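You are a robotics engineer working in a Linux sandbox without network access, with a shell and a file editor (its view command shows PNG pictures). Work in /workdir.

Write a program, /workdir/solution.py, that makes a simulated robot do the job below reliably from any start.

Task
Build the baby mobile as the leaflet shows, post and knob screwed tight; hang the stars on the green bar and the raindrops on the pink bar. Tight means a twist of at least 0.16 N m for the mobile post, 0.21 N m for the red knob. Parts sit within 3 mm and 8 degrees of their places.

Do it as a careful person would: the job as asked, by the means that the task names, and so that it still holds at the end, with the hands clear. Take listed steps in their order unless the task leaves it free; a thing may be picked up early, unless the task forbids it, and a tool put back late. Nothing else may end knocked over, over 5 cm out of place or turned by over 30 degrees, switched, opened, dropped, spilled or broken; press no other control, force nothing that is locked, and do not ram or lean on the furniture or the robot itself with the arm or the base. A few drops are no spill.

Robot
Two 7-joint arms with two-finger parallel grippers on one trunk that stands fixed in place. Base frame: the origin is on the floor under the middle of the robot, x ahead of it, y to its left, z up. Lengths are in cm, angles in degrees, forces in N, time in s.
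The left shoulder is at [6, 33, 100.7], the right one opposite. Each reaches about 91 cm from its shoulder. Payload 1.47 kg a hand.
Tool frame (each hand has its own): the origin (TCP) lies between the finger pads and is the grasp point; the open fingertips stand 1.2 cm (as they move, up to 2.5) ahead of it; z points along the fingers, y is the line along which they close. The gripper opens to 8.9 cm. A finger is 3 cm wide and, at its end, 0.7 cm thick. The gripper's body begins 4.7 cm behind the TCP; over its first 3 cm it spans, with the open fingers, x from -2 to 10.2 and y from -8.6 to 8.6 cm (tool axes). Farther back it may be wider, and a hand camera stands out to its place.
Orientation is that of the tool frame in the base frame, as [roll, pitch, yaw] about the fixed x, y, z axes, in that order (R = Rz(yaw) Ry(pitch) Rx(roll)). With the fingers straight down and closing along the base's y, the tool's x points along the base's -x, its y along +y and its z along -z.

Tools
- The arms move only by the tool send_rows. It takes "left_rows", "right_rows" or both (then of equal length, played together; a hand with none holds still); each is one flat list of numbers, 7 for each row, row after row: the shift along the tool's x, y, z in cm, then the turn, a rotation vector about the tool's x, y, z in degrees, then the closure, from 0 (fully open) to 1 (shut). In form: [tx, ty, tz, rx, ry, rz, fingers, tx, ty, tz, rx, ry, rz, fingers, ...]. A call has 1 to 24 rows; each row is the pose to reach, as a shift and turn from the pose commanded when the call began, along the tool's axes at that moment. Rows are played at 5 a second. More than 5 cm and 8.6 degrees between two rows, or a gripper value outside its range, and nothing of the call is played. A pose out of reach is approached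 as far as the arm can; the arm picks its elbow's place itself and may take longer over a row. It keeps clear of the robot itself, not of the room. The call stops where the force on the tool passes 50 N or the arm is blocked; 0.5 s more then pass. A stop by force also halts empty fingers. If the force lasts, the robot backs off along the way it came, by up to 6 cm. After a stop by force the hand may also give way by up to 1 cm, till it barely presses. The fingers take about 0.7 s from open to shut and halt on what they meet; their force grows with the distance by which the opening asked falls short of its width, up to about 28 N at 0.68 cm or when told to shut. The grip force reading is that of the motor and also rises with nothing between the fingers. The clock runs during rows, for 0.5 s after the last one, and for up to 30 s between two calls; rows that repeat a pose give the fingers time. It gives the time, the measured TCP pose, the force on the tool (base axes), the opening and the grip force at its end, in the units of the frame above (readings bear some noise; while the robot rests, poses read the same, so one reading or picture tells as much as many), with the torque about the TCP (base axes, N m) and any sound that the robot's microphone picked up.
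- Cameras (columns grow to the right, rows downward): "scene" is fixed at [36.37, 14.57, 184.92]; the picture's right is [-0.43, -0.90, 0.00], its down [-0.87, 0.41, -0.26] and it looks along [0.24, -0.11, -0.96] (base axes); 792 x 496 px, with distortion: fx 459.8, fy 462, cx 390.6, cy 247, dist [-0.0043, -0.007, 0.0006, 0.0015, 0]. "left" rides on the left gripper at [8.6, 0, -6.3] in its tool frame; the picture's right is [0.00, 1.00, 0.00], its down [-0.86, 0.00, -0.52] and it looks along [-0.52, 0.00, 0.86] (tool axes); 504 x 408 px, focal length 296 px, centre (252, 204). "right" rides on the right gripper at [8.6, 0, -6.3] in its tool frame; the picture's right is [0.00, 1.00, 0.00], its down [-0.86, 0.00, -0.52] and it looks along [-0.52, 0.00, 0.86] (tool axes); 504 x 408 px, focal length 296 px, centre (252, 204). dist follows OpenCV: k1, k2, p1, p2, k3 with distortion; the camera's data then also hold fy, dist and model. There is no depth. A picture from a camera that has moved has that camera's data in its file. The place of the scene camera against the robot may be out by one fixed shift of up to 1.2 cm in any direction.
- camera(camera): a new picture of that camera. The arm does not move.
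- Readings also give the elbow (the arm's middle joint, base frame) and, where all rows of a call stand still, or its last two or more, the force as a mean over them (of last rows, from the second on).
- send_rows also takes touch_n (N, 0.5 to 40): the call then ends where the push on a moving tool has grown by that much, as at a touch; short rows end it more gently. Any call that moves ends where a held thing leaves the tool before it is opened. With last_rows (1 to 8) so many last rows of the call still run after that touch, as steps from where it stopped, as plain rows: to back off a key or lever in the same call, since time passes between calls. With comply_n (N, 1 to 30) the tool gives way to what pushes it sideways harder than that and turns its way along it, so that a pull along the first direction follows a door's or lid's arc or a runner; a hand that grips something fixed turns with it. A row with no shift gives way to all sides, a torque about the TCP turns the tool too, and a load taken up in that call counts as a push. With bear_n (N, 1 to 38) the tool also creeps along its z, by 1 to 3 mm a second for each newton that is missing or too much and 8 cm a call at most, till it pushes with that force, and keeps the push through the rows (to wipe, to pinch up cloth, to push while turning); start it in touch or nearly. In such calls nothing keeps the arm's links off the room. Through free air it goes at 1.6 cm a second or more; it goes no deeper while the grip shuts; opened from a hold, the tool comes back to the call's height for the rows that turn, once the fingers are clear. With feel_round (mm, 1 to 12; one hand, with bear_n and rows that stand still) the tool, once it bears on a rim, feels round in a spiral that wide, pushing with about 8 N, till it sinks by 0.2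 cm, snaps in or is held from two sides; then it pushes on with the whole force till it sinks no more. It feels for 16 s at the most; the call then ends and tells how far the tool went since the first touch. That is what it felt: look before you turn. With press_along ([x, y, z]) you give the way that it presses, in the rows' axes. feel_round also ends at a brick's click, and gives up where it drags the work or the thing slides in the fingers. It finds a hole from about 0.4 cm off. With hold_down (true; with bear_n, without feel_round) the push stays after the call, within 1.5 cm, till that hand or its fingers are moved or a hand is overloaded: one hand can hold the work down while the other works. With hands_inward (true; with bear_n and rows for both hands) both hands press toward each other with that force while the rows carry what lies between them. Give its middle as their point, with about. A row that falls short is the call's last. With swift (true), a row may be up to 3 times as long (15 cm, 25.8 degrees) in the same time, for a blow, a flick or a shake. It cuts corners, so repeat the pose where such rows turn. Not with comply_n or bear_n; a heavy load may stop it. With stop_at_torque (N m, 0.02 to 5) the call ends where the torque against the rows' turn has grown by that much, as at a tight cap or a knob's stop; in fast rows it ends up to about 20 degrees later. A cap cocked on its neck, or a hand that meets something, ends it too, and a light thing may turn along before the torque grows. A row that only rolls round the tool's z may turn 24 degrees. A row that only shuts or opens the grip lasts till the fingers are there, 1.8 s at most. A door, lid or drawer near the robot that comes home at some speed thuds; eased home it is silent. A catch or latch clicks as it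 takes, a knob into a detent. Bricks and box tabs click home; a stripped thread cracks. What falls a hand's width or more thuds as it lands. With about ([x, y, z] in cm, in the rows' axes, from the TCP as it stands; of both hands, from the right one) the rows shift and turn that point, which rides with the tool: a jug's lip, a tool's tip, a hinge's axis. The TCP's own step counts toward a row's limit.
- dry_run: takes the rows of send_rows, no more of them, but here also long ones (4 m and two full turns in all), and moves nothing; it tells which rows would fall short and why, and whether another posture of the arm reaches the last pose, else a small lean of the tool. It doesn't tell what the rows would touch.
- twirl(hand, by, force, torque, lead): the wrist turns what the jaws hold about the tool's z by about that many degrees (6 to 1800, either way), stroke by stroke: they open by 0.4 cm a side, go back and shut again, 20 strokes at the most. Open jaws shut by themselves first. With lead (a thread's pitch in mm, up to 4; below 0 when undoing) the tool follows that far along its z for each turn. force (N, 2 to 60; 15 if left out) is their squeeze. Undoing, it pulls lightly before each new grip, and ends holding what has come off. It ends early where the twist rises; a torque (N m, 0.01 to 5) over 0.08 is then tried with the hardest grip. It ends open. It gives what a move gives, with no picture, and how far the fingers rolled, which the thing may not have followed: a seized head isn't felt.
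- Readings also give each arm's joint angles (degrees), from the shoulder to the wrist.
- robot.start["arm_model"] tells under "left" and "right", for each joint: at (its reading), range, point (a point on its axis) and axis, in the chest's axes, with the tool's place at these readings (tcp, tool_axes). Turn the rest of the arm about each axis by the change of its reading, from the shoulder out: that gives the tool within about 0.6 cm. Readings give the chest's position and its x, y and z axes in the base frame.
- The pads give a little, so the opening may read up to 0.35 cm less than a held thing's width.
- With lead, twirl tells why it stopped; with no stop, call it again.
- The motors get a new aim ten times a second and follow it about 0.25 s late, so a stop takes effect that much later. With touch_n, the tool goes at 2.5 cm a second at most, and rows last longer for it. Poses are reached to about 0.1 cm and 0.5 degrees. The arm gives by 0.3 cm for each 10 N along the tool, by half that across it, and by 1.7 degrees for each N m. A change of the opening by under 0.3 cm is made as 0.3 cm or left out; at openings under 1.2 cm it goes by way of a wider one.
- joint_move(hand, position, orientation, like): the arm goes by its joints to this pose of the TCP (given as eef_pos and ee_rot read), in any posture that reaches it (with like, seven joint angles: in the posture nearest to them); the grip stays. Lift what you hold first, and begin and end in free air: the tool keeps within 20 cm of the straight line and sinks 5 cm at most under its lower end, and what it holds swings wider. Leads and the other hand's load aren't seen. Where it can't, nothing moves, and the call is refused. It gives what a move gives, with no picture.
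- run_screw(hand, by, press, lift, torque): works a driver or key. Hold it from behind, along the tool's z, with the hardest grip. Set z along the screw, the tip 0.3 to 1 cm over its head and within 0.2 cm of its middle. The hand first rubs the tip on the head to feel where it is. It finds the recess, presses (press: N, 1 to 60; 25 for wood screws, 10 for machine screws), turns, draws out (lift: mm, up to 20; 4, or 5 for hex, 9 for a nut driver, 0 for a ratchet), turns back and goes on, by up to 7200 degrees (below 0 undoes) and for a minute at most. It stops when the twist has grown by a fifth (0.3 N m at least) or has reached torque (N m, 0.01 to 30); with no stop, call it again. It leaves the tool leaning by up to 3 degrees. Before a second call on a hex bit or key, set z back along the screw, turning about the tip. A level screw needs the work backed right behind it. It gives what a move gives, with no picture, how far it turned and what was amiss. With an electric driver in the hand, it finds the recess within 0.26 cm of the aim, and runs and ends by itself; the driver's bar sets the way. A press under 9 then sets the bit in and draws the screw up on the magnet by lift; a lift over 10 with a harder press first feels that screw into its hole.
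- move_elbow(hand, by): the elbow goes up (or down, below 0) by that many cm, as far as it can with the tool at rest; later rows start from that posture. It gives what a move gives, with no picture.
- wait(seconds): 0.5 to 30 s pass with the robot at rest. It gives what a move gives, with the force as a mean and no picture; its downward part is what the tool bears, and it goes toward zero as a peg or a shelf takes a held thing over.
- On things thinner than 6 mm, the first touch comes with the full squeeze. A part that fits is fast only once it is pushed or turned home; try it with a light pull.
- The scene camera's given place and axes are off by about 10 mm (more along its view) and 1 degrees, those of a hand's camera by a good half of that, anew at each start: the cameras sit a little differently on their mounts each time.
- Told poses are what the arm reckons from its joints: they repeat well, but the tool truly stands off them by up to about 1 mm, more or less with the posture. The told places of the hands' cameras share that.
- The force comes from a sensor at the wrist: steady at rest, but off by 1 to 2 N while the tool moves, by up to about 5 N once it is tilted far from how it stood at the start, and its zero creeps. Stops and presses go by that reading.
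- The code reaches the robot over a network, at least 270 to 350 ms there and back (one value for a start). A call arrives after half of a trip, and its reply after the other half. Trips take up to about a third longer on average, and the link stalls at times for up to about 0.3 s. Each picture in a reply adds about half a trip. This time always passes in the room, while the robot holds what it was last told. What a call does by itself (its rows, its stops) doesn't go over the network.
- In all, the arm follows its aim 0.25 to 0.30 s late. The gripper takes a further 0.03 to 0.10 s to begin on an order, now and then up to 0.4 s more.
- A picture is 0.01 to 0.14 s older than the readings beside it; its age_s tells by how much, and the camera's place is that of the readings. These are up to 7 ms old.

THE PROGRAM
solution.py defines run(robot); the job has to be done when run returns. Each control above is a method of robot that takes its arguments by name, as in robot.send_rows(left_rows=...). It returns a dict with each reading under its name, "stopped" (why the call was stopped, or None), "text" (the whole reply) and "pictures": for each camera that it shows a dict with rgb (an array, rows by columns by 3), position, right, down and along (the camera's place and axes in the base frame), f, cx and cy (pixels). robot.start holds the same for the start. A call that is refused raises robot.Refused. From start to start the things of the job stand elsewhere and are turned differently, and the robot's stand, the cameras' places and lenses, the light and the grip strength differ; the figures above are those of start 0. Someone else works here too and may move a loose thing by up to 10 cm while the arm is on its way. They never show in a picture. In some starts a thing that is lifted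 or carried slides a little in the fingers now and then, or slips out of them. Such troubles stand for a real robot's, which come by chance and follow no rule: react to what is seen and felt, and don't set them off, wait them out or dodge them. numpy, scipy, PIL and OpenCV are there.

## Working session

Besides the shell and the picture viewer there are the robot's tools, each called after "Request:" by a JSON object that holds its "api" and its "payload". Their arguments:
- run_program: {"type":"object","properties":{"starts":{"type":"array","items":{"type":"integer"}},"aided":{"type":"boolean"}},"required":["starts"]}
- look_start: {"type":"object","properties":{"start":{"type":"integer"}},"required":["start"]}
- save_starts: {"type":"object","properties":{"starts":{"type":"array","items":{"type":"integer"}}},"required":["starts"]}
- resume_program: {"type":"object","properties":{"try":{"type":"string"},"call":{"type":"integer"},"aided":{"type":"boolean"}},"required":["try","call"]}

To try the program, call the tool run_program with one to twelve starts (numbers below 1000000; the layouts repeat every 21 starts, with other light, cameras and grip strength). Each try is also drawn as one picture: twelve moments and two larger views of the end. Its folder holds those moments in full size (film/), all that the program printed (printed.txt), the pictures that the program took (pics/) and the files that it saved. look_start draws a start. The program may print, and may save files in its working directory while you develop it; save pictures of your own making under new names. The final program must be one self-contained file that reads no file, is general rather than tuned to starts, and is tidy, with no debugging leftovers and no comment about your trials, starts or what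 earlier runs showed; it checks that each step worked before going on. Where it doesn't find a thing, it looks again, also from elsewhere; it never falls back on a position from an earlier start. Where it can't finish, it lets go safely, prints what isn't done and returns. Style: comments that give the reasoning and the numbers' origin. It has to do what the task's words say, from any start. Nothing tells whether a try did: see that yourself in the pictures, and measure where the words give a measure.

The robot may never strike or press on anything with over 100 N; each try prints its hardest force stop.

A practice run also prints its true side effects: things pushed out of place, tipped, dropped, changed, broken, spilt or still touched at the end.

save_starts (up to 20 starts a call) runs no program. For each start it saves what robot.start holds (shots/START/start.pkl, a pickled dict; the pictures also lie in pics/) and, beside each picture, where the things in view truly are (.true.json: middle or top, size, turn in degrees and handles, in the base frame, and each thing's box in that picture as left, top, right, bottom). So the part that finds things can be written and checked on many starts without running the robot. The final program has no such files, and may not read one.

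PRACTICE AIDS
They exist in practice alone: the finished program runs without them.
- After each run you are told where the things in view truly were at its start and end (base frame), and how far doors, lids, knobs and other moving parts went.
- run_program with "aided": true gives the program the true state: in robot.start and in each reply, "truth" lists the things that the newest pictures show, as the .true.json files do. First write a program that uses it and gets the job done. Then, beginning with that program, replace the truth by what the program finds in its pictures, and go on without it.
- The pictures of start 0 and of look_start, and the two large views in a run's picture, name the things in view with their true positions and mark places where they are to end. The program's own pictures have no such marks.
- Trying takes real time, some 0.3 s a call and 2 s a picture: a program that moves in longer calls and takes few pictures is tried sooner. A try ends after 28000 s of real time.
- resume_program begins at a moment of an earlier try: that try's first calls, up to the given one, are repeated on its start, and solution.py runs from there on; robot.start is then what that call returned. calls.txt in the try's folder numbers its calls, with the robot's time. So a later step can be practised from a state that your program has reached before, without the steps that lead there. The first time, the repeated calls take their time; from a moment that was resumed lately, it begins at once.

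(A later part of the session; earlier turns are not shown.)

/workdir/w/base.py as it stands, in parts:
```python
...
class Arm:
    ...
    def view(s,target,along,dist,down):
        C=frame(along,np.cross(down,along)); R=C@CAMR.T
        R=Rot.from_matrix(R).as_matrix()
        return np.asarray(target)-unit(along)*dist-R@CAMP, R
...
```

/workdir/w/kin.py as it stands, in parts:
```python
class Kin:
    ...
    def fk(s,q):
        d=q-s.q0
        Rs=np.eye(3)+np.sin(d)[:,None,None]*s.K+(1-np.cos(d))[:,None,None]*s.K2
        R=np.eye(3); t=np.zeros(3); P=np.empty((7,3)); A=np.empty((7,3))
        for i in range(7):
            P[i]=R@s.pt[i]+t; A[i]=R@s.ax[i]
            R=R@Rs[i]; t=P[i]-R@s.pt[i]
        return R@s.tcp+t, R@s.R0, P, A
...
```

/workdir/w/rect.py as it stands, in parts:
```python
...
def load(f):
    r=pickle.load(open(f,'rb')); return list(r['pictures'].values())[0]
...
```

View /workdir/w/a.jpg

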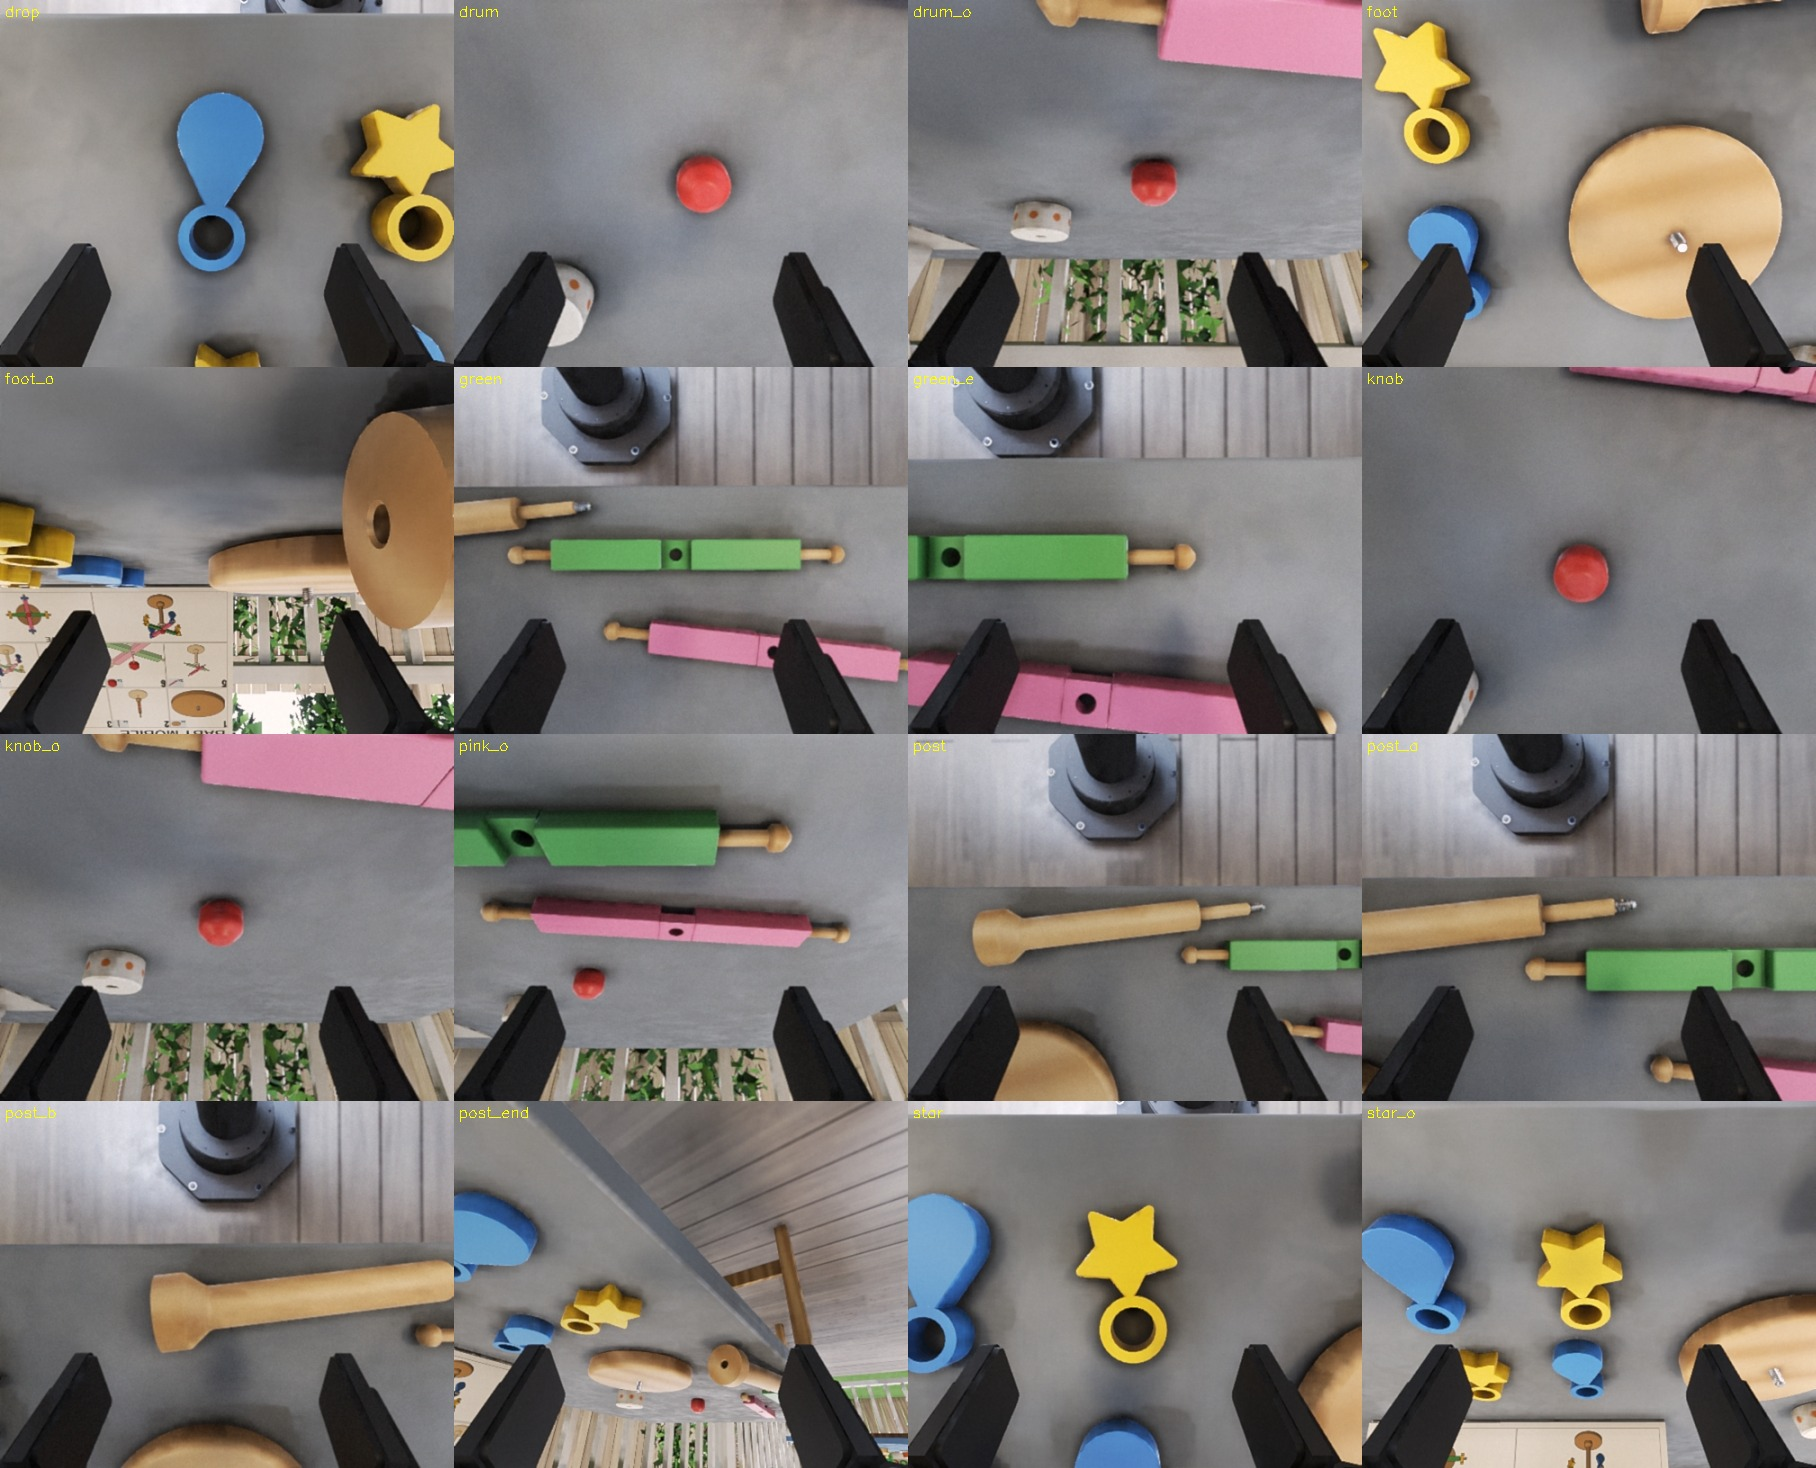

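View /workdir/w/b.jpg

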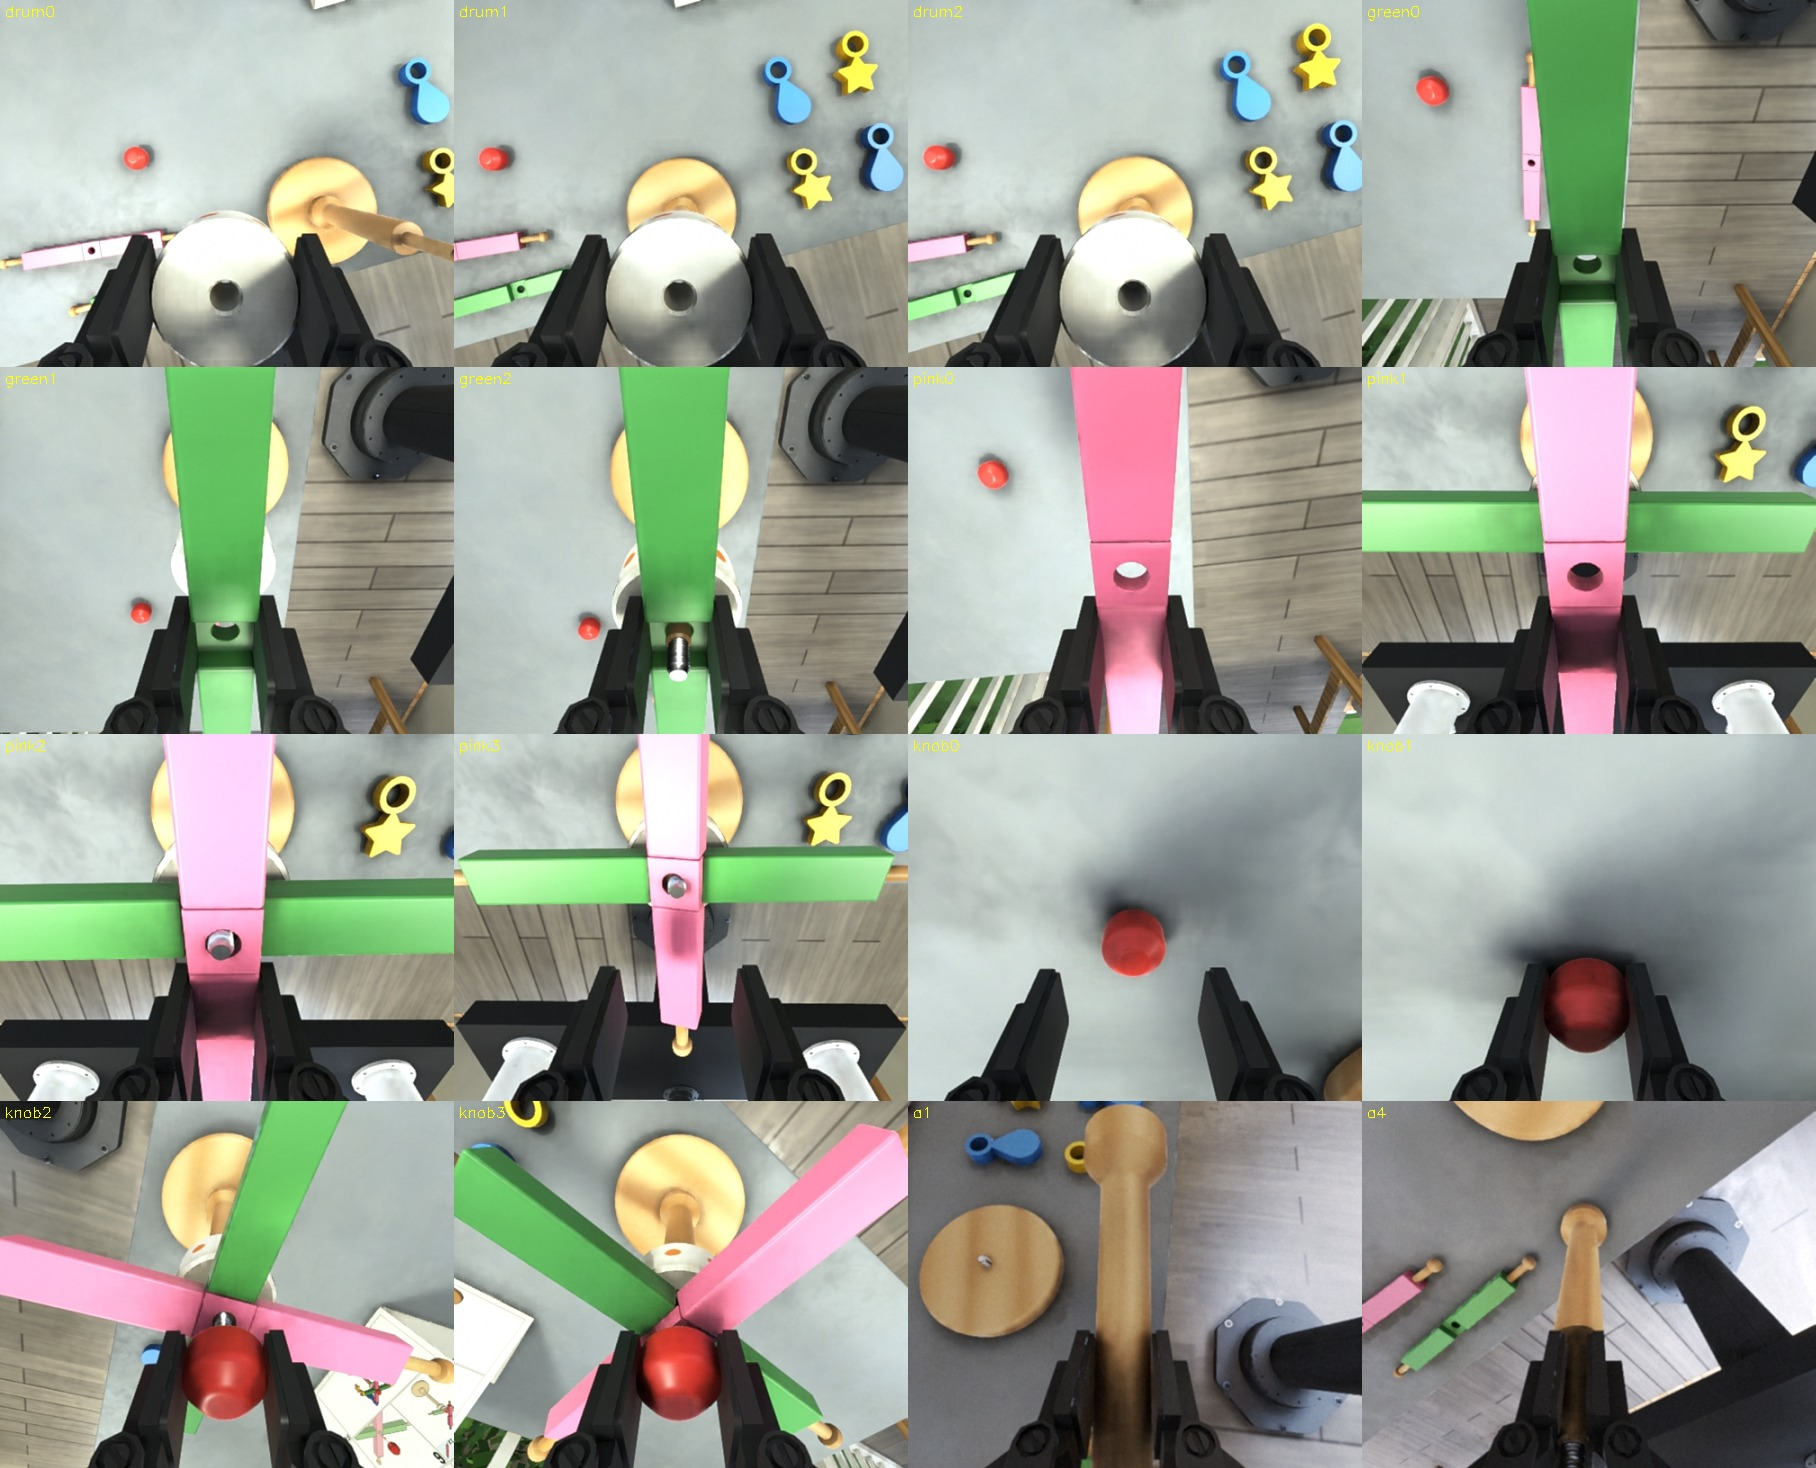

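```bash
cd /workdir; cat > /tmp/t.py <<'E'
import pickle,numpy as np
exec(open('w/base.py').read()); exec(open('w/kin.py').read())
s=pickle.load(open('shots/20/start.pkl','rb'))
print(s.keys())
for side in('left','right'):
    K=Kin(s,side); print(side,np.degrees(K.lim).T)
    p,R,P,A=K.fk(np.zeros(7)); print(p);print(R);print(np.c_[P,A])
for k in range(21):
    s=pickle.load(open(f'shots/{k}/start.pkl','rb')); print(k,s['left_joint angles'],s['right_joint angles'])
print({k:(v if k!='rgb' else v.shape) for k,v in s['pictures']['scene'].items()})
print({k:(v if k!='rgb' else v.shape) for k,v in s['pictures']['left'].items()})
E
python3 /tmp/t.py; cat runs/011_start41/solution.py | sed -n '/^def run/,$p'; cat runs/012_start41/solution.py | sed -n '/^def run/,$p'; tail -30 runs/012_start41/printed.txt | cut -c1-330
```

```text
dict_keys(['stopped', 'text', 't', 'left_eef_pos', 'left_ee_rot', 'left_contact_force', 'left_torque', 'left_finger_gap', 'left_finger_force', 'left_joint angles', 'left_elbow', 'right_eef_pos', 'right_ee_rot', 'right_contact_force', 'right_torque', 'right_finger_gap', 'right_finger_force', 'right_joint angles', 'right_elbow', 'chest position', 'chest axes', 'pictures', 'arm_model'])
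left [[-175. -116. -175.   -3. -175.  -95. -175.]
 [ 175.  118.  175.  181.  175.  178.  175.]]
[ -4.13  33.   188.92]
[[-1. -0. -0.]
 [ 0. -1.  0.]
 [-0.  0.  1.]]
[[  5.99  32.99 100.69   0.     0.    -1.  ]
 [  5.99  32.99 100.69   0.     1.     0.  ]
 [  5.98  32.99 129.99   0.    -0.    -1.  ]
 [ 11.23  32.99 129.99  -0.     1.     0.  ]
 [  3.47  32.99 164.24   0.     0.    -1.  ]
 [  3.47  32.99 164.24   0.     1.     0.  ]
 [ -4.13  32.99 173.94   0.    -0.    -1.  ]]
right [[-175. -116. -175.   -3. -175.  -95. -175.]
 [ 175.  118.  175.  181.  175.  178.  175.]]
[ -4.11 -33.01 188.92]
[[-1.  0.  0.]
 [-0. -1.  0.]
 [ 0.  0.  1.]]
[[  5.99 -33.01 100.69   0.     0.     1.  ]
 [  5.99 -33.01 100.69   0.     1.     0.  ]
 [  5.98 -33.01 129.99   0.    -0.     1.  ]
 [ 11.24 -33.01 129.99   0.     1.     0.  ]
 [  3.48 -33.01 164.24   0.     0.     1.  ]
 [  3.48 -33.01 164.24   0.     1.    -0.  ]
 [ -4.11 -33.01 173.94   0.     0.     1.  ]]
0 [74.5, -35.3, -50.4, 128.3, -27.2, 77.5, -143.8] [59.9, -23.8, -21.6, 118.8, -8.6, 83.6, -139.0]
1 [119.8, -32.2, -96.9, 99.7, -32.7, 78.1, -150.7] [82.6, -23.8, -50.7, 123.1, -19.0, 73.4, -140.0]
2 [124.7, -38.2, -93.4, 100.5, -38.9, 79.7, -141.4] [75.9, -39.9, -43.0, 123.2, -26.0, 88.3, -138.8]
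3 [40.0, -10.1, -12.7, 120.9, -2.4, 69.0, -151.5] [-82.2, 39.7, 106.2, 106.3, -37.8, 87.4, -149.5]
4 [39.4, -13.1, -13.8, 123.7, -3.3, 69.1, -152.8] [-56.2, -15.3, 7.4, 122.0, 2.0, 73.2, 130.3]
5 [-55.2, -15.4, 7.6, 118.4, 2.1, 76.9, 131.7] [81.2, -28.5, -49.8, 125.2, -22.1, 75.2, -138.9]
6 [48.8, -9.9, -20.0, 115.1, -3.5, 74.3, -149.9] [-57.8, 38.4, 85.0, 95.4, -38.7, 82.7, -148.3]
7 [39.7, -11.5, -13.2, 122.3, -2.8, 68.9, -152.2] [77.9, -36.3, -43.9, 120.2, -24.3, 87.9, -139.0]
8 [24.1, -1.7, 7.6, 115.5, 0.2, 66.1, -148.5] [77.2, -50.2, -52.9, 127.0, -37.8, 89.0, -142.4]
9 [37.1, -22.4, -15.3, 120.2, -5.8, 81.4, -156.1] [35.1, -6.9, -5.7, 112.1, -0.7, 74.7, -150.4]
10 [-73.7, -24.5, 35.0, 115.1, 13.8, 85.5, 137.7] [19.3, 13.3, 25.4, 95.3, -5.9, 72.8, -134.1]
11 [46.7, -13.0, -7.5, 115.9, -1.7, 76.9, -140.2] [78.3, -36.1, -46.4, 125.8, -25.7, 81.8, -138.1]
12 [37.9, -20.3, -15.0, 119.5, -5.2, 80.2, -155.3] [114.7, -41.1, -86.7, 98.1, -41.1, 86.0, -147.5]
13 [34.1, -7.9, 6.6, 105.4, 0.9, 82.4, -139.5] [-65.7, -14.5, 43.9, 112.2, 10.2, 78.5, 155.2]
14 [35.7, -7.3, 5.4, 104.4, 0.7, 82.9, -139.1] [76.0, -38.7, -43.8, 124.5, -25.7, 86.0, -138.8]
15 [83.9, -35.2, -49.7, 123.4, -26.4, 82.0, -136.1] [25.4, -3.5, 5.5, 113.8, 0.4, 69.7, -149.3]
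16 [87.9, -30.9, -65.3, 122.6, -29.1, 73.5, -144.8] [46.9, -8.5, -18.0, 118.9, -2.9, 69.1, -150.0]
17 [38.1, -20.8, -15.9, 124.8, -5.7, 75.3, -155.3] [81.4, -29.9, -46.9, 117.6, -21.6, 84.3, -139.2]
18 [39.0, -16.3, -14.8, 124.0, -4.3, 71.9, -153.8] [58.7, -26.6, -21.1, 120.4, -9.4, 84.6, -139.7]
19 [38.8, -15.6, -14.6, 126.4, -4.2, 68.7, -153.8] [-52.1, -15.2, 8.4, 113.1, 2.2, 82.0, 135.7]
20 [60.4, -19.4, -20.9, 114.9, -6.8, 83.4, -138.6] [92.3, -44.7, -55.0, 114.5, -35.3, 94.1, -136.0]
{'position': array([ 33.85, -12.65, 185.5 ]), 'right': array([ 0.06, -1.  ,  0.  ]), 'down': array([-0.98, -0.06, -0.21]), 'along': array([ 0.21,  0.01, -0.98]), 'f': 609.2, 'cx': 390.6, 'cy': 247.0, 'fy': 612.1, 'dist': array([-0.  , -0.01,  0.  ,  0.  ,  0.  ]), 'model': 'radial', 'age_s': 0.032, 'rgb': (496, 792, 3)}
{'position': array([ 29.04,  11.02, 115.36]), 'right': array([ 0.,  1., -0.]), 'down': array([ 0.86, -0.  ,  0.52]), 'along': array([ 0.52, -0.  , -0.86]), 'f': 296.3, 'cx': 252.0, 'cy': 204.0, 'age_s': 0.036, 'rgb': (408, 504, 3)}
def run(robot):
    L=X(robot,'left',MODEL); R=X(robot,'right',MODEL)
    R.jm([35,-45,105],FWD)
    c=np.array([51.2,7.7,75.6]); ax=d2(96)*math.cos(math.radians(3.7))-UP*math.sin(math.radians(3.7))
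    nrm=np.cross(np.cross(ax,UP),ax); nrm=unit(nrm)
    z=unit(-nrm-ax); Rg=frame(z,UP)
    g=c+ax*1.0
    p=g-z*0.9+UP*0.9
    L.jm(p-z*8+UP*8,Rg); L.gap(5); L.go(p-z*4); L.go(p,step=1)
    L.fingers(1.0)
    pg,Rg=L.meas()
    b=Rg.T@(c-11.4*ax-pg); a=Rg.T@ax
    L.go(p+UP*15,step=2)
    Q=Rot.align_vectors([UP],[ax])[0].as_matrix(); R2=Q@Rg
    spot=np.array([53,6,74.])
    L.go(spot+UP*2-R2@b,R2,step=2,dstep=5)
    L.go(spot-UP*0.5-R2@b,step=0.15,touch_n=3)
    L.gap(3.2); L.gap(5); L.go(L.p-R2[:,2]*6+UP*3); T=truth(robot,'post')
    c=np.array(T[0]['centre'])
    Rt=frame([0,0,-1],d2(-40))
    L.go([c[0],c[1]+8,102],Rt);L.go([c[0],c[1],102],Rt)
    L.gap(3); L.go([c[0],c[1],94.0],step=1); L.fingers(1.0); L.show('pin')
    L.go(L.p+UP*5.5,step=1); L.go([55,25,100])
    Rt=frame([0,0,-1],d2(28))
    R.go([62,-4,90],Rt); R.gap(2.5); R.go([67.3,-0.8,82],step=2)
    R.go([67.3,-0.8,79.1],step=0.5); R.fingers(1.0); R.show('stud')
    R.go([63,0,R.p[2]],step=0.5); R.show('drag'); R.go([58,1,R.p[2]],step=0.5); R.show('drag')
    R.gap(2.5); R.go(R.p+UP*10); R.go([40,-35,100])
    T=truth(robot,'foot','post')
    c=np.array(T[0]['centre'])
    L.go([c[0],c[1],99.5],frame([0,0,-1],d2(100))); L.go([c[0],c[1],98.3],step=1); L.show('over'); truth(robot,'foot','post')
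    L.go(L.p-UP*2.5,step=0.12,touch_n=3); L.show('touch'); truth(robot,'foot','post')
    for k in range(4):
        rows=[]
        for i in range(1,6): rows+=[0,0,0,0,0,12.*i,1.0]
        L.call('send_rows',left_rows=rows,bear_n=5); truth(robot,'foot','post')
    snap(robot,'left','c0')
    for k in range(4):
        L.call('twirl',hand='left',by=360,force=25,torque=0.25,lead=2); truth(robot,'foot','post')
    snap(robot,'left','c1')
def run(robot):
    L=X(robot,'left',MODEL); R=X(robot,'right',MODEL)
    L.show('start'); T=truth(robot,'foot','post'); c=np.array(T[0]['centre'])
    L.gap(4.0)
    top=T[1]['foot_top_z'][1]
    L.go([c[0],c[1],top-5.8-1.0+2.5],step=0.5,touch_n=4); L.show('down')
    for k in range(2): L.go(R=rotv(UP,110)@L.R)
    L.fingers(1.0); L.show('shaft'); snap(robot,'left','d0')
    for k in range(14):
        rows=[]
        for i in range(1,6): rows+=[0,0,0,0,0,4.*i,1.0]
        rows+=rows[-7:]*3
        rep=L.call('send_rows',left_rows=rows,bear_n=20,stop_at_torque=0.3); truth(robot,'foot','post')
        if abs(rep['left_torque'][2])>0.3: break
    L.call('wait',seconds=2)
    L.call('wait',seconds=2)
  TRUE mobile post [58.3, 1.1, 87.8] 159.0 0 [76.4, 99.2]
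send_rows [58.34, 1.1, 94.54] [179.1, 0.1, 39.6] F [-6.8, 4.2, 18.7] T [0.34, 0.33, 0.04] gap 2.5 28.1 q7 70.1 t: 187.6
  TRUE mobile foot [58.3, 1.1, 75.9] -78.0 0 [74.0, 77.8]
  TRUE mobile post [58.3, 1.1, 87.8] 139.0 0 [76.4, 99.2]
send_rows [58.34, 1.1, 94.53] [179.2, 0.0, 19.7] F [-7.2, 4.5, 19.0] T [0.11, 0.4, 0.04] gap 2.5 27.6 q7 51.1 t: 190.5
  TRUE mobile foot [58.3, 1.1, 75.9] -78.0 0 [74.0, 77.8]
  TRUE mobile post [58.3, 1.0, 87.8] 119.0 0 [76.4, 99.2]
send_rows [58.35, 1.11, 94.53] [179.2, 0.0, -0.4] F [-7.0, 5.2, 20.2] T [0.03, 0.51, 0.04] gap 2.5 27.9 q7 31.9 t: 193.5
  TRUE mobile foot [58.3, 1.1, 75.9] -78.0 0 [74.0, 77.8]
  TRUE mobile post [58.3, 1.0, 87.8] 99.0 0 [76.4, 99.2]
send_rows [58.37, 1.11, 94.51] [179.2, -0.1, -20.0] F [-6.1, 4.3, 20.5] T [0.12, 0.76, 0.04] gap 2.5 27.3 q7 13.3 t: 196.5
  TRUE mobile foot [58.3, 1.1, 75.9] -78.0 0 [74.0, 77.8]
  TRUE mobile post [58.3, 1.0, 87.8] 79.0 0 [76.4, 99.2]
send_rows [58.38, 1.11, 94.51] [179.2, -0.1, -40.1] F [-5.2, 3.8, 20.4] T [0.35, 0.77, 0.03] gap 2.5 27.6 q7 -5.8 t: 199.4
  TRUE mobile foot [58.3, 1.1, 75.9] -78.0 0 [74.0, 77.7]
  TRUE mobile post [58.3, 1.0, 87.8] 59.0 0 [76.4, 99.2]
send_rows [58.38, 1.1, 94.5] [179.3, -0.2, -60.5] F [-4.2, 3.3, 20.2] T [0.42, 0.78, 0.03] gap 2.5 27.7 q7 -25.1 t: 202.4
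  TRUE mobile foot [58.3, 1.1, 75.9] -78.0 0 [74.0, 77.7]
  TRUE mobile post [58.3, 1.0, 87.8] 39.0 0 [76.4, 99.2]
send_rows [58.38, 1.09, 94.49] [179.4, -0.3, -80.3] F [-3.8, 3.1, 21.1] T [0.44, 0.98, 0.07] gap 2.5 27.8 q7 -43.8 t: 205.3
  TRUE mobile foot [58.3, 1.1, 75.9] -78.0 0 [74.0, 77.8]
  TRUE mobile post [58.3, 1.0, 87.8] 19.0 0 [76.4, 99.2]
send_rows [58.38, 1.06, 94.49] [179.6, -0.4, -99.7] F [-4.1, 3.2, 20.6] T [0.35, 0.95, 0.2] gap 2.5 28.0 q7 -62.2 t: 209.0
  TRUE mobile foot [58.3, 1.1, 75.9] -78.0 0 [74.0, 77.8]
  TRUE mobile post [58.3, 1.0, 87.8] 1.0 0 [76.4, 99.2]
send_rows [58.33, 0.97, 94.48] [-179.5, -0.8, -119.6] F [-6.0, 4.1, 20.4] T [0.09, 0.68, 0.34] gap 2.5 28.0 q7 -81.0 t: 212.9
  TRUE mobile foot [58.3, 1.1, 75.9] -78.0 0 [74.0, 77.8]
  TRUE mobile post [58.3, 1.0, 87.8] -6.0 0 [76.4, 99.2]
wait [58.33, 0.97, 94.48] [-179.5, -0.8, -119.8] F [-6.0, 4.3, 20.4] T [0.1, 0.66, 0.22] gap 2.5 28.2 q7 -81.2 t: 216.3
wait [58.33, 0.97, 94.48] [-179.5, -0.7, -119.9] F [-5.8, 4.2, 20.4] T [0.11, 0.66, 0.17] gap 2.5 27.3 q7 -81.3 t: 219.1
```

```bash
mkdir -p /workdir/m && cd /workdir/m && cat > 0_head.py <<'E'
"""Builds the baby mobile: foot, post, drum, green bar, pink bar, knob, stars, raindrops.

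Every part has a solid model. Its outline is fitted to the edges in the pictures, on the table,
in the fingers and on the mobile. A small planner chooses arm, grip and path from those poses.
Each step looks, acts and checks; one that did not work is begun again from a fresh look.

Units are cm, degrees, N and N m. A pose is a 4 x 4 matrix; most functions also take stacks.
"""
import itertools
from collections import namedtuple

import cv2
import numpy as np
from scipy.spatial import ConvexHull, cKDTree
from scipy.spatial.transform import Rotation

TABLE = 74.0  # height of the table top
X, Y, Z = np.eye(3)


class Trouble(Exception):
    """An attempt did not work; its step may be begun again from a fresh look."""


# ---------------------------------------------------------------- geometry

def norm(v):
    return np.linalg.norm(v, axis=-1)


def unit(v):
    return v / np.maximum(norm(v), 1e-9)[..., None]


def ramp(value, zero, one):
    return np.clip((value - zero) / (one - zero), 0, 1)


def wrap(angle, period=360):
    return (angle + period / 2) % period - period / 2


def shift(offset):
    offset = np.asarray(offset, float)
    pose = np.tile(np.eye(4), offset.shape[:-1] + (1, 1))
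    pose[..., :3, 3] = offset
    return pose


def turn(rotation_vector):
    vector = np.asarray(rotation_vector, float)
    pose = shift(np.zeros_like(vector))
    pose[..., :3, :3] = Rotation.from_rotvec(vector, degrees=True).as_matrix()
    return pose


def turns(axis, angles):
    return turn(np.outer(angles, axis))


def swing(pose, point, rotation_vector):
    """The pose after a turn about a point, both in the outer frame."""
    return shift(point) @ turn(rotation_vector) @ shift(-point) @ pose


def frame(z, x, origin=(0, 0, 0)):
    z = unit(np.asarray(z, float))
    y = unit(np.cross(z, x))
    pose = shift(origin)
    pose[:3, :3] = np.column_stack([np.cross(y, z), y, z])
    return pose


def place(pose):
    return pose[..., :3, 3]


def rotation_vector(pose):
    return Rotation.from_matrix(pose[..., :3, :3]).as_rotvec(degrees=True)


def carry(pose, points):
    """Points of the pose's own frame, in the outer frame."""
    return points @ np.swapaxes(pose[..., :3, :3], -1, -2) + place(pose)[..., None, :]


def heading(v):
    return np.degrees(np.arctan2(v[..., 1], v[..., 0]))


def toward(angle):
    return np.array([np.cos(np.radians(angle)), np.sin(np.radians(angle)), 0])


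def angle_between(a, b):
    return np.degrees(np.arccos(np.clip(np.sum(unit(a) * unit(b), -1), -1, 1)))


def thin(points, cell):
    """Indices of one point for each grid cell."""
    return np.unique(np.floor(points / cell).astype(int), axis=0, return_index=True)[1]


inverse = np.linalg.inv
E
cat > 1_parts.py <<'E'


# ---------------------------------------------------------------- solid models

class Piece:
    """A convex solid of one colour, with sample points along its edges and on its faces."""

    def __init__(self, colour, corners):
        corners = np.asarray(corners, float)
        hull = ConvexHull(corners)
        self.colour, self.corners = colour, corners
        self.centre = corners.mean(0)
        self.radius = norm(corners - self.centre).max()
        self.planes = hull.equations[thin(hull.equations + 5e-5, 1e-4)]
        edges, skin = [], []
        for i, (triangle, neighbours) in enumerate(zip(hull.simplices, hull.neighbors)):
            for k, j in enumerate(neighbours):
                if i < j and hull.equations[i, :3] @ hull.equations[j, :3] < 0.99999:
                    a, b = corners[np.delete(triangle, k)]
                    count = int(norm(b - a) / 0.25) + 1
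                    rest = np.r_[unit(b - a), self.centre, hull.equations[i], hull.equations[j]]
                    points = a + np.outer((np.arange(count) + 0.5) / count, b - a)
                    edges.append(np.c_[points, np.tile(rest, (count, 1))])
            a, b, c = corners[triangle]
            u, v = np.meshgrid(*(np.linspace(0, 1, int(norm(side) / 0.5) + 2)
                                 for side in (b - a, c - a)))
            inside = u + v <= 1
            skin.append(a + np.outer(u[inside], b - a) + np.outer(v[inside], c - a))
        self.edges = np.vstack(edges)  # point, direction, piece's centre, the two faces' planes
        self.skin = np.vstack(skin)


def box(colour, xs, ys, zs):
    return Piece(colour, list(itertools.product(xs, ys, zs)))


def lathe(colour, profile, axis=Z, sides=24):
    """A round piece from (radius, position along the axis) pairs."""
    spokes = carry(turns(axis, np.arange(sides) * 360 / sides), Y[None])[:, 0]
    return Piece(colour, np.vstack([r * spokes + h * axis for r, h in profile]))


def hole(radius, height):
    """The mouth of a hole, drawn as a thin disc on its face."""
    return lathe('hole', [(radius, height - 0.01), (radius, height + 0.01)])


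def cutout(colour, polygon):
    """A piece of an ornament; these are cut from 1.6 cm board."""
    return Piece(colour, [(x, y, z) for x, y in polygon for z in (-0.8, 0.8)])


class Shape:
    """A kind of part: its pieces, the ways it can lie, and the places to grip it.

    rests: turns that lay it on a stable side, the one that suits the job first.
    grips: (point, closing axis, width, most fingertip overlap, fit for mounting).
    """

    def __init__(self, colour, pieces, rests=(np.eye(4),), grips=(), lathed=False):
        self.colour, self.pieces, self.grips, self.lathed = colour, pieces, grips, lathed
        self.corners = np.vstack([p.corners for p in pieces])
        self.centre = (self.corners.min(0) + self.corners.max(0)) / 2
        self.radius = norm(self.corners - self.centre).max()
        self.edges = np.vstack([p.edges for p in pieces])
        self.edge_colours = np.concatenate([[p.colour] * len(p.edges) for p in pieces])
        skin = np.vstack([p.skin for p in pieces])
        self.skin = skin[thin(skin, 0.5)]
        self.rests = []
        for rest in rests:
            rest = rest @ shift(-self.centre)
            self.rests.append(shift(Z * (TABLE - carry(rest, self.corners)[:, 2].min())) @ rest)


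def round_grips(height, width, overlap, mounts):
    return [(Z * height, toward(a), width, overlap, mounts) for a in range(0, 180, 15)]


def cross_bar(colour, notch):
    """A bar along x; its half-depth notch is on top (notch = 1) or underneath (-1)."""
    pieces = [box(colour, (-1.225, 1.225), (-1.2, 1.2), (0, -0.8 * notch)),
              hole(0.55, 0), hole(0.55, -0.8 * notch)]
    for end in (-1, 1):
        pieces += [box(colour, (1.225 * end, 10 * end), (-1.2, 1.2), (-0.8, 0.8)),
                   lathe('wood', [(0.4, 10), (0.4, 12.7)], X * end, 12),
                   lathe('wood', [(0.45, 12.6), (0.7, 12.9), (0.7, 13.3), (0.35, 13.8)], X * end, 12)]
    # 3.4 cm off the middle the fingers clear the other bar and leave the hole in view.
    grips = [(X * x, axis, width, 1.2, True) for x in (-8.3, -5.8, -3.4, 3.4, 5.8, 8.3)
             for axis, width in ((Y, 2.4), (Z, 1.6))]
    return Shape(colour, pieces, turns(X, (0, 90, -90, 180)), grips)


def ornament(colour, polygons, edge_rests, body_grips):
    """An ornament: its ring round the origin and the z axis, its body toward -x."""
    ring = [[r * toward(b)[:2] for r in (1.2, 1.8) for b in (a, a + 15)] for a in range(0, 360, 15)]
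    pieces = [cutout(colour, polygon) for polygon in ring + polygons]
    rests = [np.eye(4)] + [frame(-toward(a), Z).T for a in edge_rests]
    grips = [(0 * X, toward(a), 3.6, 1.2, abs(a - 90) < 20) for a in range(45, 136, 15)]
    return Shape(colour, pieces, rests, grips + body_grips)


def star():
    middle = -4.35 * X
    points = [(middle + (2.85, 1.45)[k % 2] * toward(36 * k))[:2] for k in range(10)]
    arms = [[middle[:2], points[k - 1], points[k], points[k + 1]] for k in range(0, 10, 2)]
    grips = [(middle + 0.27 * toward(a), toward(a), 5.15, 1.2, False) for a in (72, -72)]
    return ornament('yellow', arms, (180, 108, 75), grips)


def raindrop():
    middle = -5.45 * X
    outline = [(middle + 2.3 * toward(a))[:2] for a in range(60, 301, 10)]
    grips = [(middle, toward(a), 4.6, 1.2, False) for a in range(60, 121, 15)]
    return ornament('blue', [outline + [(-1.7, -0.5), (-1.7, 0.5)]], (85,), grips)


# Outer sizes are those of the parts; the inner ones were measured in close pictures of them.
FOOT = Shape('wood', [lathe('wood', [(7.5, 0), (7.5, 2.4)], sides=64),
                      lathe('steel', [(0.4, 2.4), (0.4, 3.7)], sides=12)],
             grips=round_grips(3.3, 0.8, 0.65, False), lathed=True)
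POST = Shape('wood', [lathe('wood', [(2.2, 0), (2.2, 1.8), (1.25, 3.0)], sides=32),
                      lathe('wood', [(1.25, 3.0), (1.25, 17.0)]),
                      lathe('wood', [(0.5, 17.0), (0.5, 21.5)], sides=16),
                      lathe('steel', [(0.4, 21.5), (0.4, 22.8)], sides=12)],
             turns(Y, (0, 93.7)),  # lying, it rests on its base and the end of its shaft
             [g for h in (4.6, 7, 9.5, 12, 14.5) for g in round_grips(h, 2.5, 1.2, False)]
             + round_grips(16.45, 2.5, 0.55, True), lathed=True)
DRUM = Shape('white', [lathe('white', [(2.8, -1.5), (2.8, 1.5)], sides=40),
                       hole(0.55, 1.5), hole(0.55, -1.5)],
             turns(Y, (0, 90)), round_grips(0, 5.6, 1.1, True), lathed=True)
KNOB = Shape('red', [lathe('red', [(1.1, -1.4), (1.6, -0.6), (1.6, 0.5), (0.9, 1.4)], sides=16),
                     hole(0.42, -1.4)],
             turns(Y, (0, 90, 180)), round_grips(0, 3.15, 0.9, True), lathed=True)
GREEN, PINK, STAR, RAINDROP = cross_bar('green', 1), cross_bar('pink', -1), star(), raindrop()
# The leaflet is a 42 cm sheet that leans back over its base; its lower edge is the x axis.
LEAFLET = Shape('paper', [Piece('paper', [(x, y + d, z) for x in (-21, 21) for d in (0, 0.1)
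                                          for y, z in ((0, 0), (12.0, 26.5))]),
                          box('paper', (-21, 21), (0, 19.3), (0, 0.1))])


class Body:
    """A thing and where it is: in the base frame or, while it is held, in its tool's frame."""

    def __init__(self, name, shape, pose=None, holder=None):
        self.name, self.shape, self.pose, self.holder = name, shape, pose, holder

    def at(self, pose):
        return Body(self.name, self.shape, pose, self.holder)

    def seen_from(self, view):
        """Its pose in the base frame at the time of that picture."""
        return view.tools[self.holder] @ self.pose if self.holder else self.pose

    @property
    def middle(self):
        return carry(self.pose, self.shape.centre[None])[0]


# ---------------------------------------------------------------- the hand's own shape

OPEN = 8.88  # widest opening
PAD = 1.5    # half a finger's width


def fingertip(gap):
    """How far the fingertips stand ahead of the TCP: the linkage draws them back as it opens."""
    return np.interp(gap, (0, 1.3, 2.7, 4.5, 6.2, OPEN), (2.44, 2.51, 2.53, 2.39, 2.1, 1.26))


FINGERS = [Shape('black', [
    Piece('black', [(x, side * y, z) for x in (-1.6, 1.6)
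                    for y, z in ((0, 0.05), (0.8, 0.05), (1.5, -1.0), (1.7, -7), (0, -7))]),
    box('black', (-2, 2), (side * 0.6, side * 4.5), (-8, -3.6))]) for side in (-1, 1)]


def hand_balls(gap):
    """Balls (x, y, z, radius) in the tool frame that fill the hand at this opening."""
    tip, balls = fingertip(gap), []
    knuckle = np.array([np.interp(gap, (1.8, OPEN), ends) for ends in ((4.6, 7.2), (-4.7, -6.8))])
    for side in (-1, 1):
        balls += [(x, side * (gap / 2 + y), tip, 0) for x in (-PAD, PAD) for y in (0, 0.7)]
        for xs, depths, r in (((-1.15, 0, 1.15), (0.35, 1.0), 0.35),
                              ((-0.85, 0.85), (1.7, 2.7, 3.7), 0.65)):
            balls += [(x, side * (gap / 2 + r), tip - d, r) for x in xs for d in depths]
        for y, z in np.linspace((gap / 2 + 1.6, tip - 5), knuckle, 3):
            balls.append((0, side * y, z, 1.5))
        balls += [(0, side * 2.8, -7.3, 2.6), (0, side * 1.6, -11.5, 3.8)]
    balls += [(0, 0, -7.3, 2.7), (-4.3, 0, -10.2, 2.5), (9.2, 0, -8.3, 2.1), (6.3, 0, -10.2, 1.5)]
    return np.array(balls + [(0, 0, z, 4.2) for z in (-16, -20, -24)])
E
cd /workdir; cat > /tmp/t.py <<'E'
import time;t=time.time()
exec(open('m/0_head.py').read()+open('m/1_parts.py').read())
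print(time.time()-t)
for n in 'FOOT POST DRUM KNOB GREEN STAR RAINDROP LEAFLET'.split():
    s=eval(n); print(n,len(s.pieces),len(s.edges),len(s.skin),[len(p.planes) for p in s.pieces][:4])
import pickle
for f in 'drop drum_o foot green post_end knob star'.split():
    r=pickle.load(open(f'runs/004_start20/{f}.pkl','rb')); p=list(r['pictures'].values())[0]; print(f,np.median(p['rgb'].reshape(-1,3),0),p['rgb'].mean(), list(r['pictures']))
p['position'].tolist(),print(p['position'].tolist(),p['right'].tolist(),r['right_eef_pos'],r['right_ee_rot'])
E
python3 /tmp/t.py
```

```text
0.8209872245788574
FOOT 2 1120 1838 [66, 14]
POST 4 2536 858 [66, 26, 18, 14]
DRUM 3 824 453 [42, 26, 26]
KNOB 2 456 155 [50, 26]
GREEN 9 1288 791 [6, 26, 26, 6]
STAR 29 1572 398 [6, 6, 6, 6]
RAINDROP 25 1495 412 [6, 6, 6, 6]
LEAFLET 2 2140 9425 [6, 6]
drop [127. 129. 125.] 120.26520191409897 ['right']
drum_o [135. 133. 133.] 127.4052530734516 ['left']
foot [144. 141. 130.] 132.56100055763045 ['right']
green [125. 126. 122.] 119.35492692447349 ['left']
post_end [135. 130. 125.] 122.93897674810665 ['right']
knob [120. 118. 122.] 111.3557325708061 ['left']
star [118. 117. 114.] 111.26601890756302 ['right']Traceback (most recent call last):
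  File "/tmp/t.py", line 9, in <module>
    p['position'].tolist(),print(p['position'].tolist(),p['right'].tolist(),r['right_eef_pos'],r['right_ee_rot'])
                                                                            ~^^^^^^^^^^^^^^^^^
KeyError: 'right_eef_pos'
```

```bash
cd /workdir; python3 - <<'E'
import pickle
r=pickle.load(open('runs/004_start20/star.pkl','rb')); print(r.keys()); print(r['text']); p=r['pictures']['right']
print({k:(v.tolist() if hasattr(v,'tolist') else v) for k,v in p.items() if k!='rgb'})
s=pickle.load(open('shots/20/start.pkl','rb')); p=s['pictures']['right']
print({k:(v.tolist() if hasattr(v,'tolist') else v) for k,v in p.items() if k!='rgb'}); print(s['right_eef_pos'],s['right_ee_rot'])
import numpy as np
from scipy.spatial.transform import Rotation as R
for k in range(0,21,4):
  s=pickle.load(open(f'shots/{k}/start.pkl','rb'))
  for h in ('left','right'):
    p=s['pictures'][h]; M=R.from_euler('xyz',s[h+'_ee_rot'],degrees=True).as_matrix()
    print(k,h,np.round(M.T@(p['position']-s[h+'_eef_pos']),2),np.round(M.T@p['along'],4),np.round(M.T@p['right'],4))
E
```

```text
dict_keys(['stopped', 'text', 'taken', 'truth', 'pictures'])
taken
{'position': [58.06, -17.38, 89.9], 'right': [0.0026, 1.0, 0.0032], 'down': [1.0, -0.0026, -0.0016], 'along': [-0.0016, 0.0032, -1.0], 'f': 296.3, 'cx': 252.0, 'cy': 204.0, 'age_s': 0.036}
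{'position': [35.21, -25.78, 114.13], 'right': [0.0014, 1.0, 0.0006], 'down': [0.8556, -0.0015, 0.5175], 'along': [0.5175, -0.0002, -0.8556], 'f': 296.3, 'cx': 252.0, 'cy': 204.0, 'age_s': 0.036}
[43.89, -25.8, 107.76] [-180.0, 0.0, 180.0]
0 left [ 8.73  0.04 -6.39] [-5.190e-01 -4.000e-04  8.548e-01] [-9.e-04  1.e+00  0.e+00]
0 right [ 8.62 -0.03 -6.36] [-5.182e-01 -7.000e-04  8.553e-01] [-4.e-04  1.e+00  7.e-04]
4 left [ 8.55 -0.08 -6.38] [-5.182e-01 -3.000e-04  8.553e-01] [-1.1e-03  1.0e+00 -3.0e-04]
4 right [ 8.61  0.04 -6.36] [-5.184e-01 -6.000e-04  8.552e-01] [-2.1e-03  1.0e+00 -6.0e-04]
8 left [ 8.67 -0.04 -6.35] [-0.5167 -0.0009  0.8562] [4.0e-04 1.0e+00 1.3e-03]
8 right [ 8.59 -0.02 -6.36] [-0.5167 -0.001   0.8562] [-5.e-04  1.e+00  1.e-03]
12 left [ 8.55  0.07 -6.37] [-5.167e-01  7.000e-04  8.561e-01] [ 2.e-04  1.e+00 -7.e-04]
12 right [ 8.65  0.02 -6.35] [-0.517   0.0012  0.8559] [ 7.e-04  1.e+00 -9.e-04]
16 left [ 8.65  0.04 -6.35] [-0.5173  0.0017  0.8558] [ 5.0e-04  1.0e+00 -1.6e-03]
16 right [ 8.65 -0.03 -6.34] [-0.517   0.0013  0.856 ] [ 1.1e-03  1.0e+00 -8.0e-04]
20 left [ 8.56  0.1  -6.34] [-5.17e-01 -4.00e-04  8.56e-01] [-7.e-04  1.e+00  1.e-04]
20 right [ 8.68  0.02 -6.37] [-5.175e-01 -2.000e-04  8.556e-01] [-1.4e-03  1.0e+00 -6.0e-04]
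```

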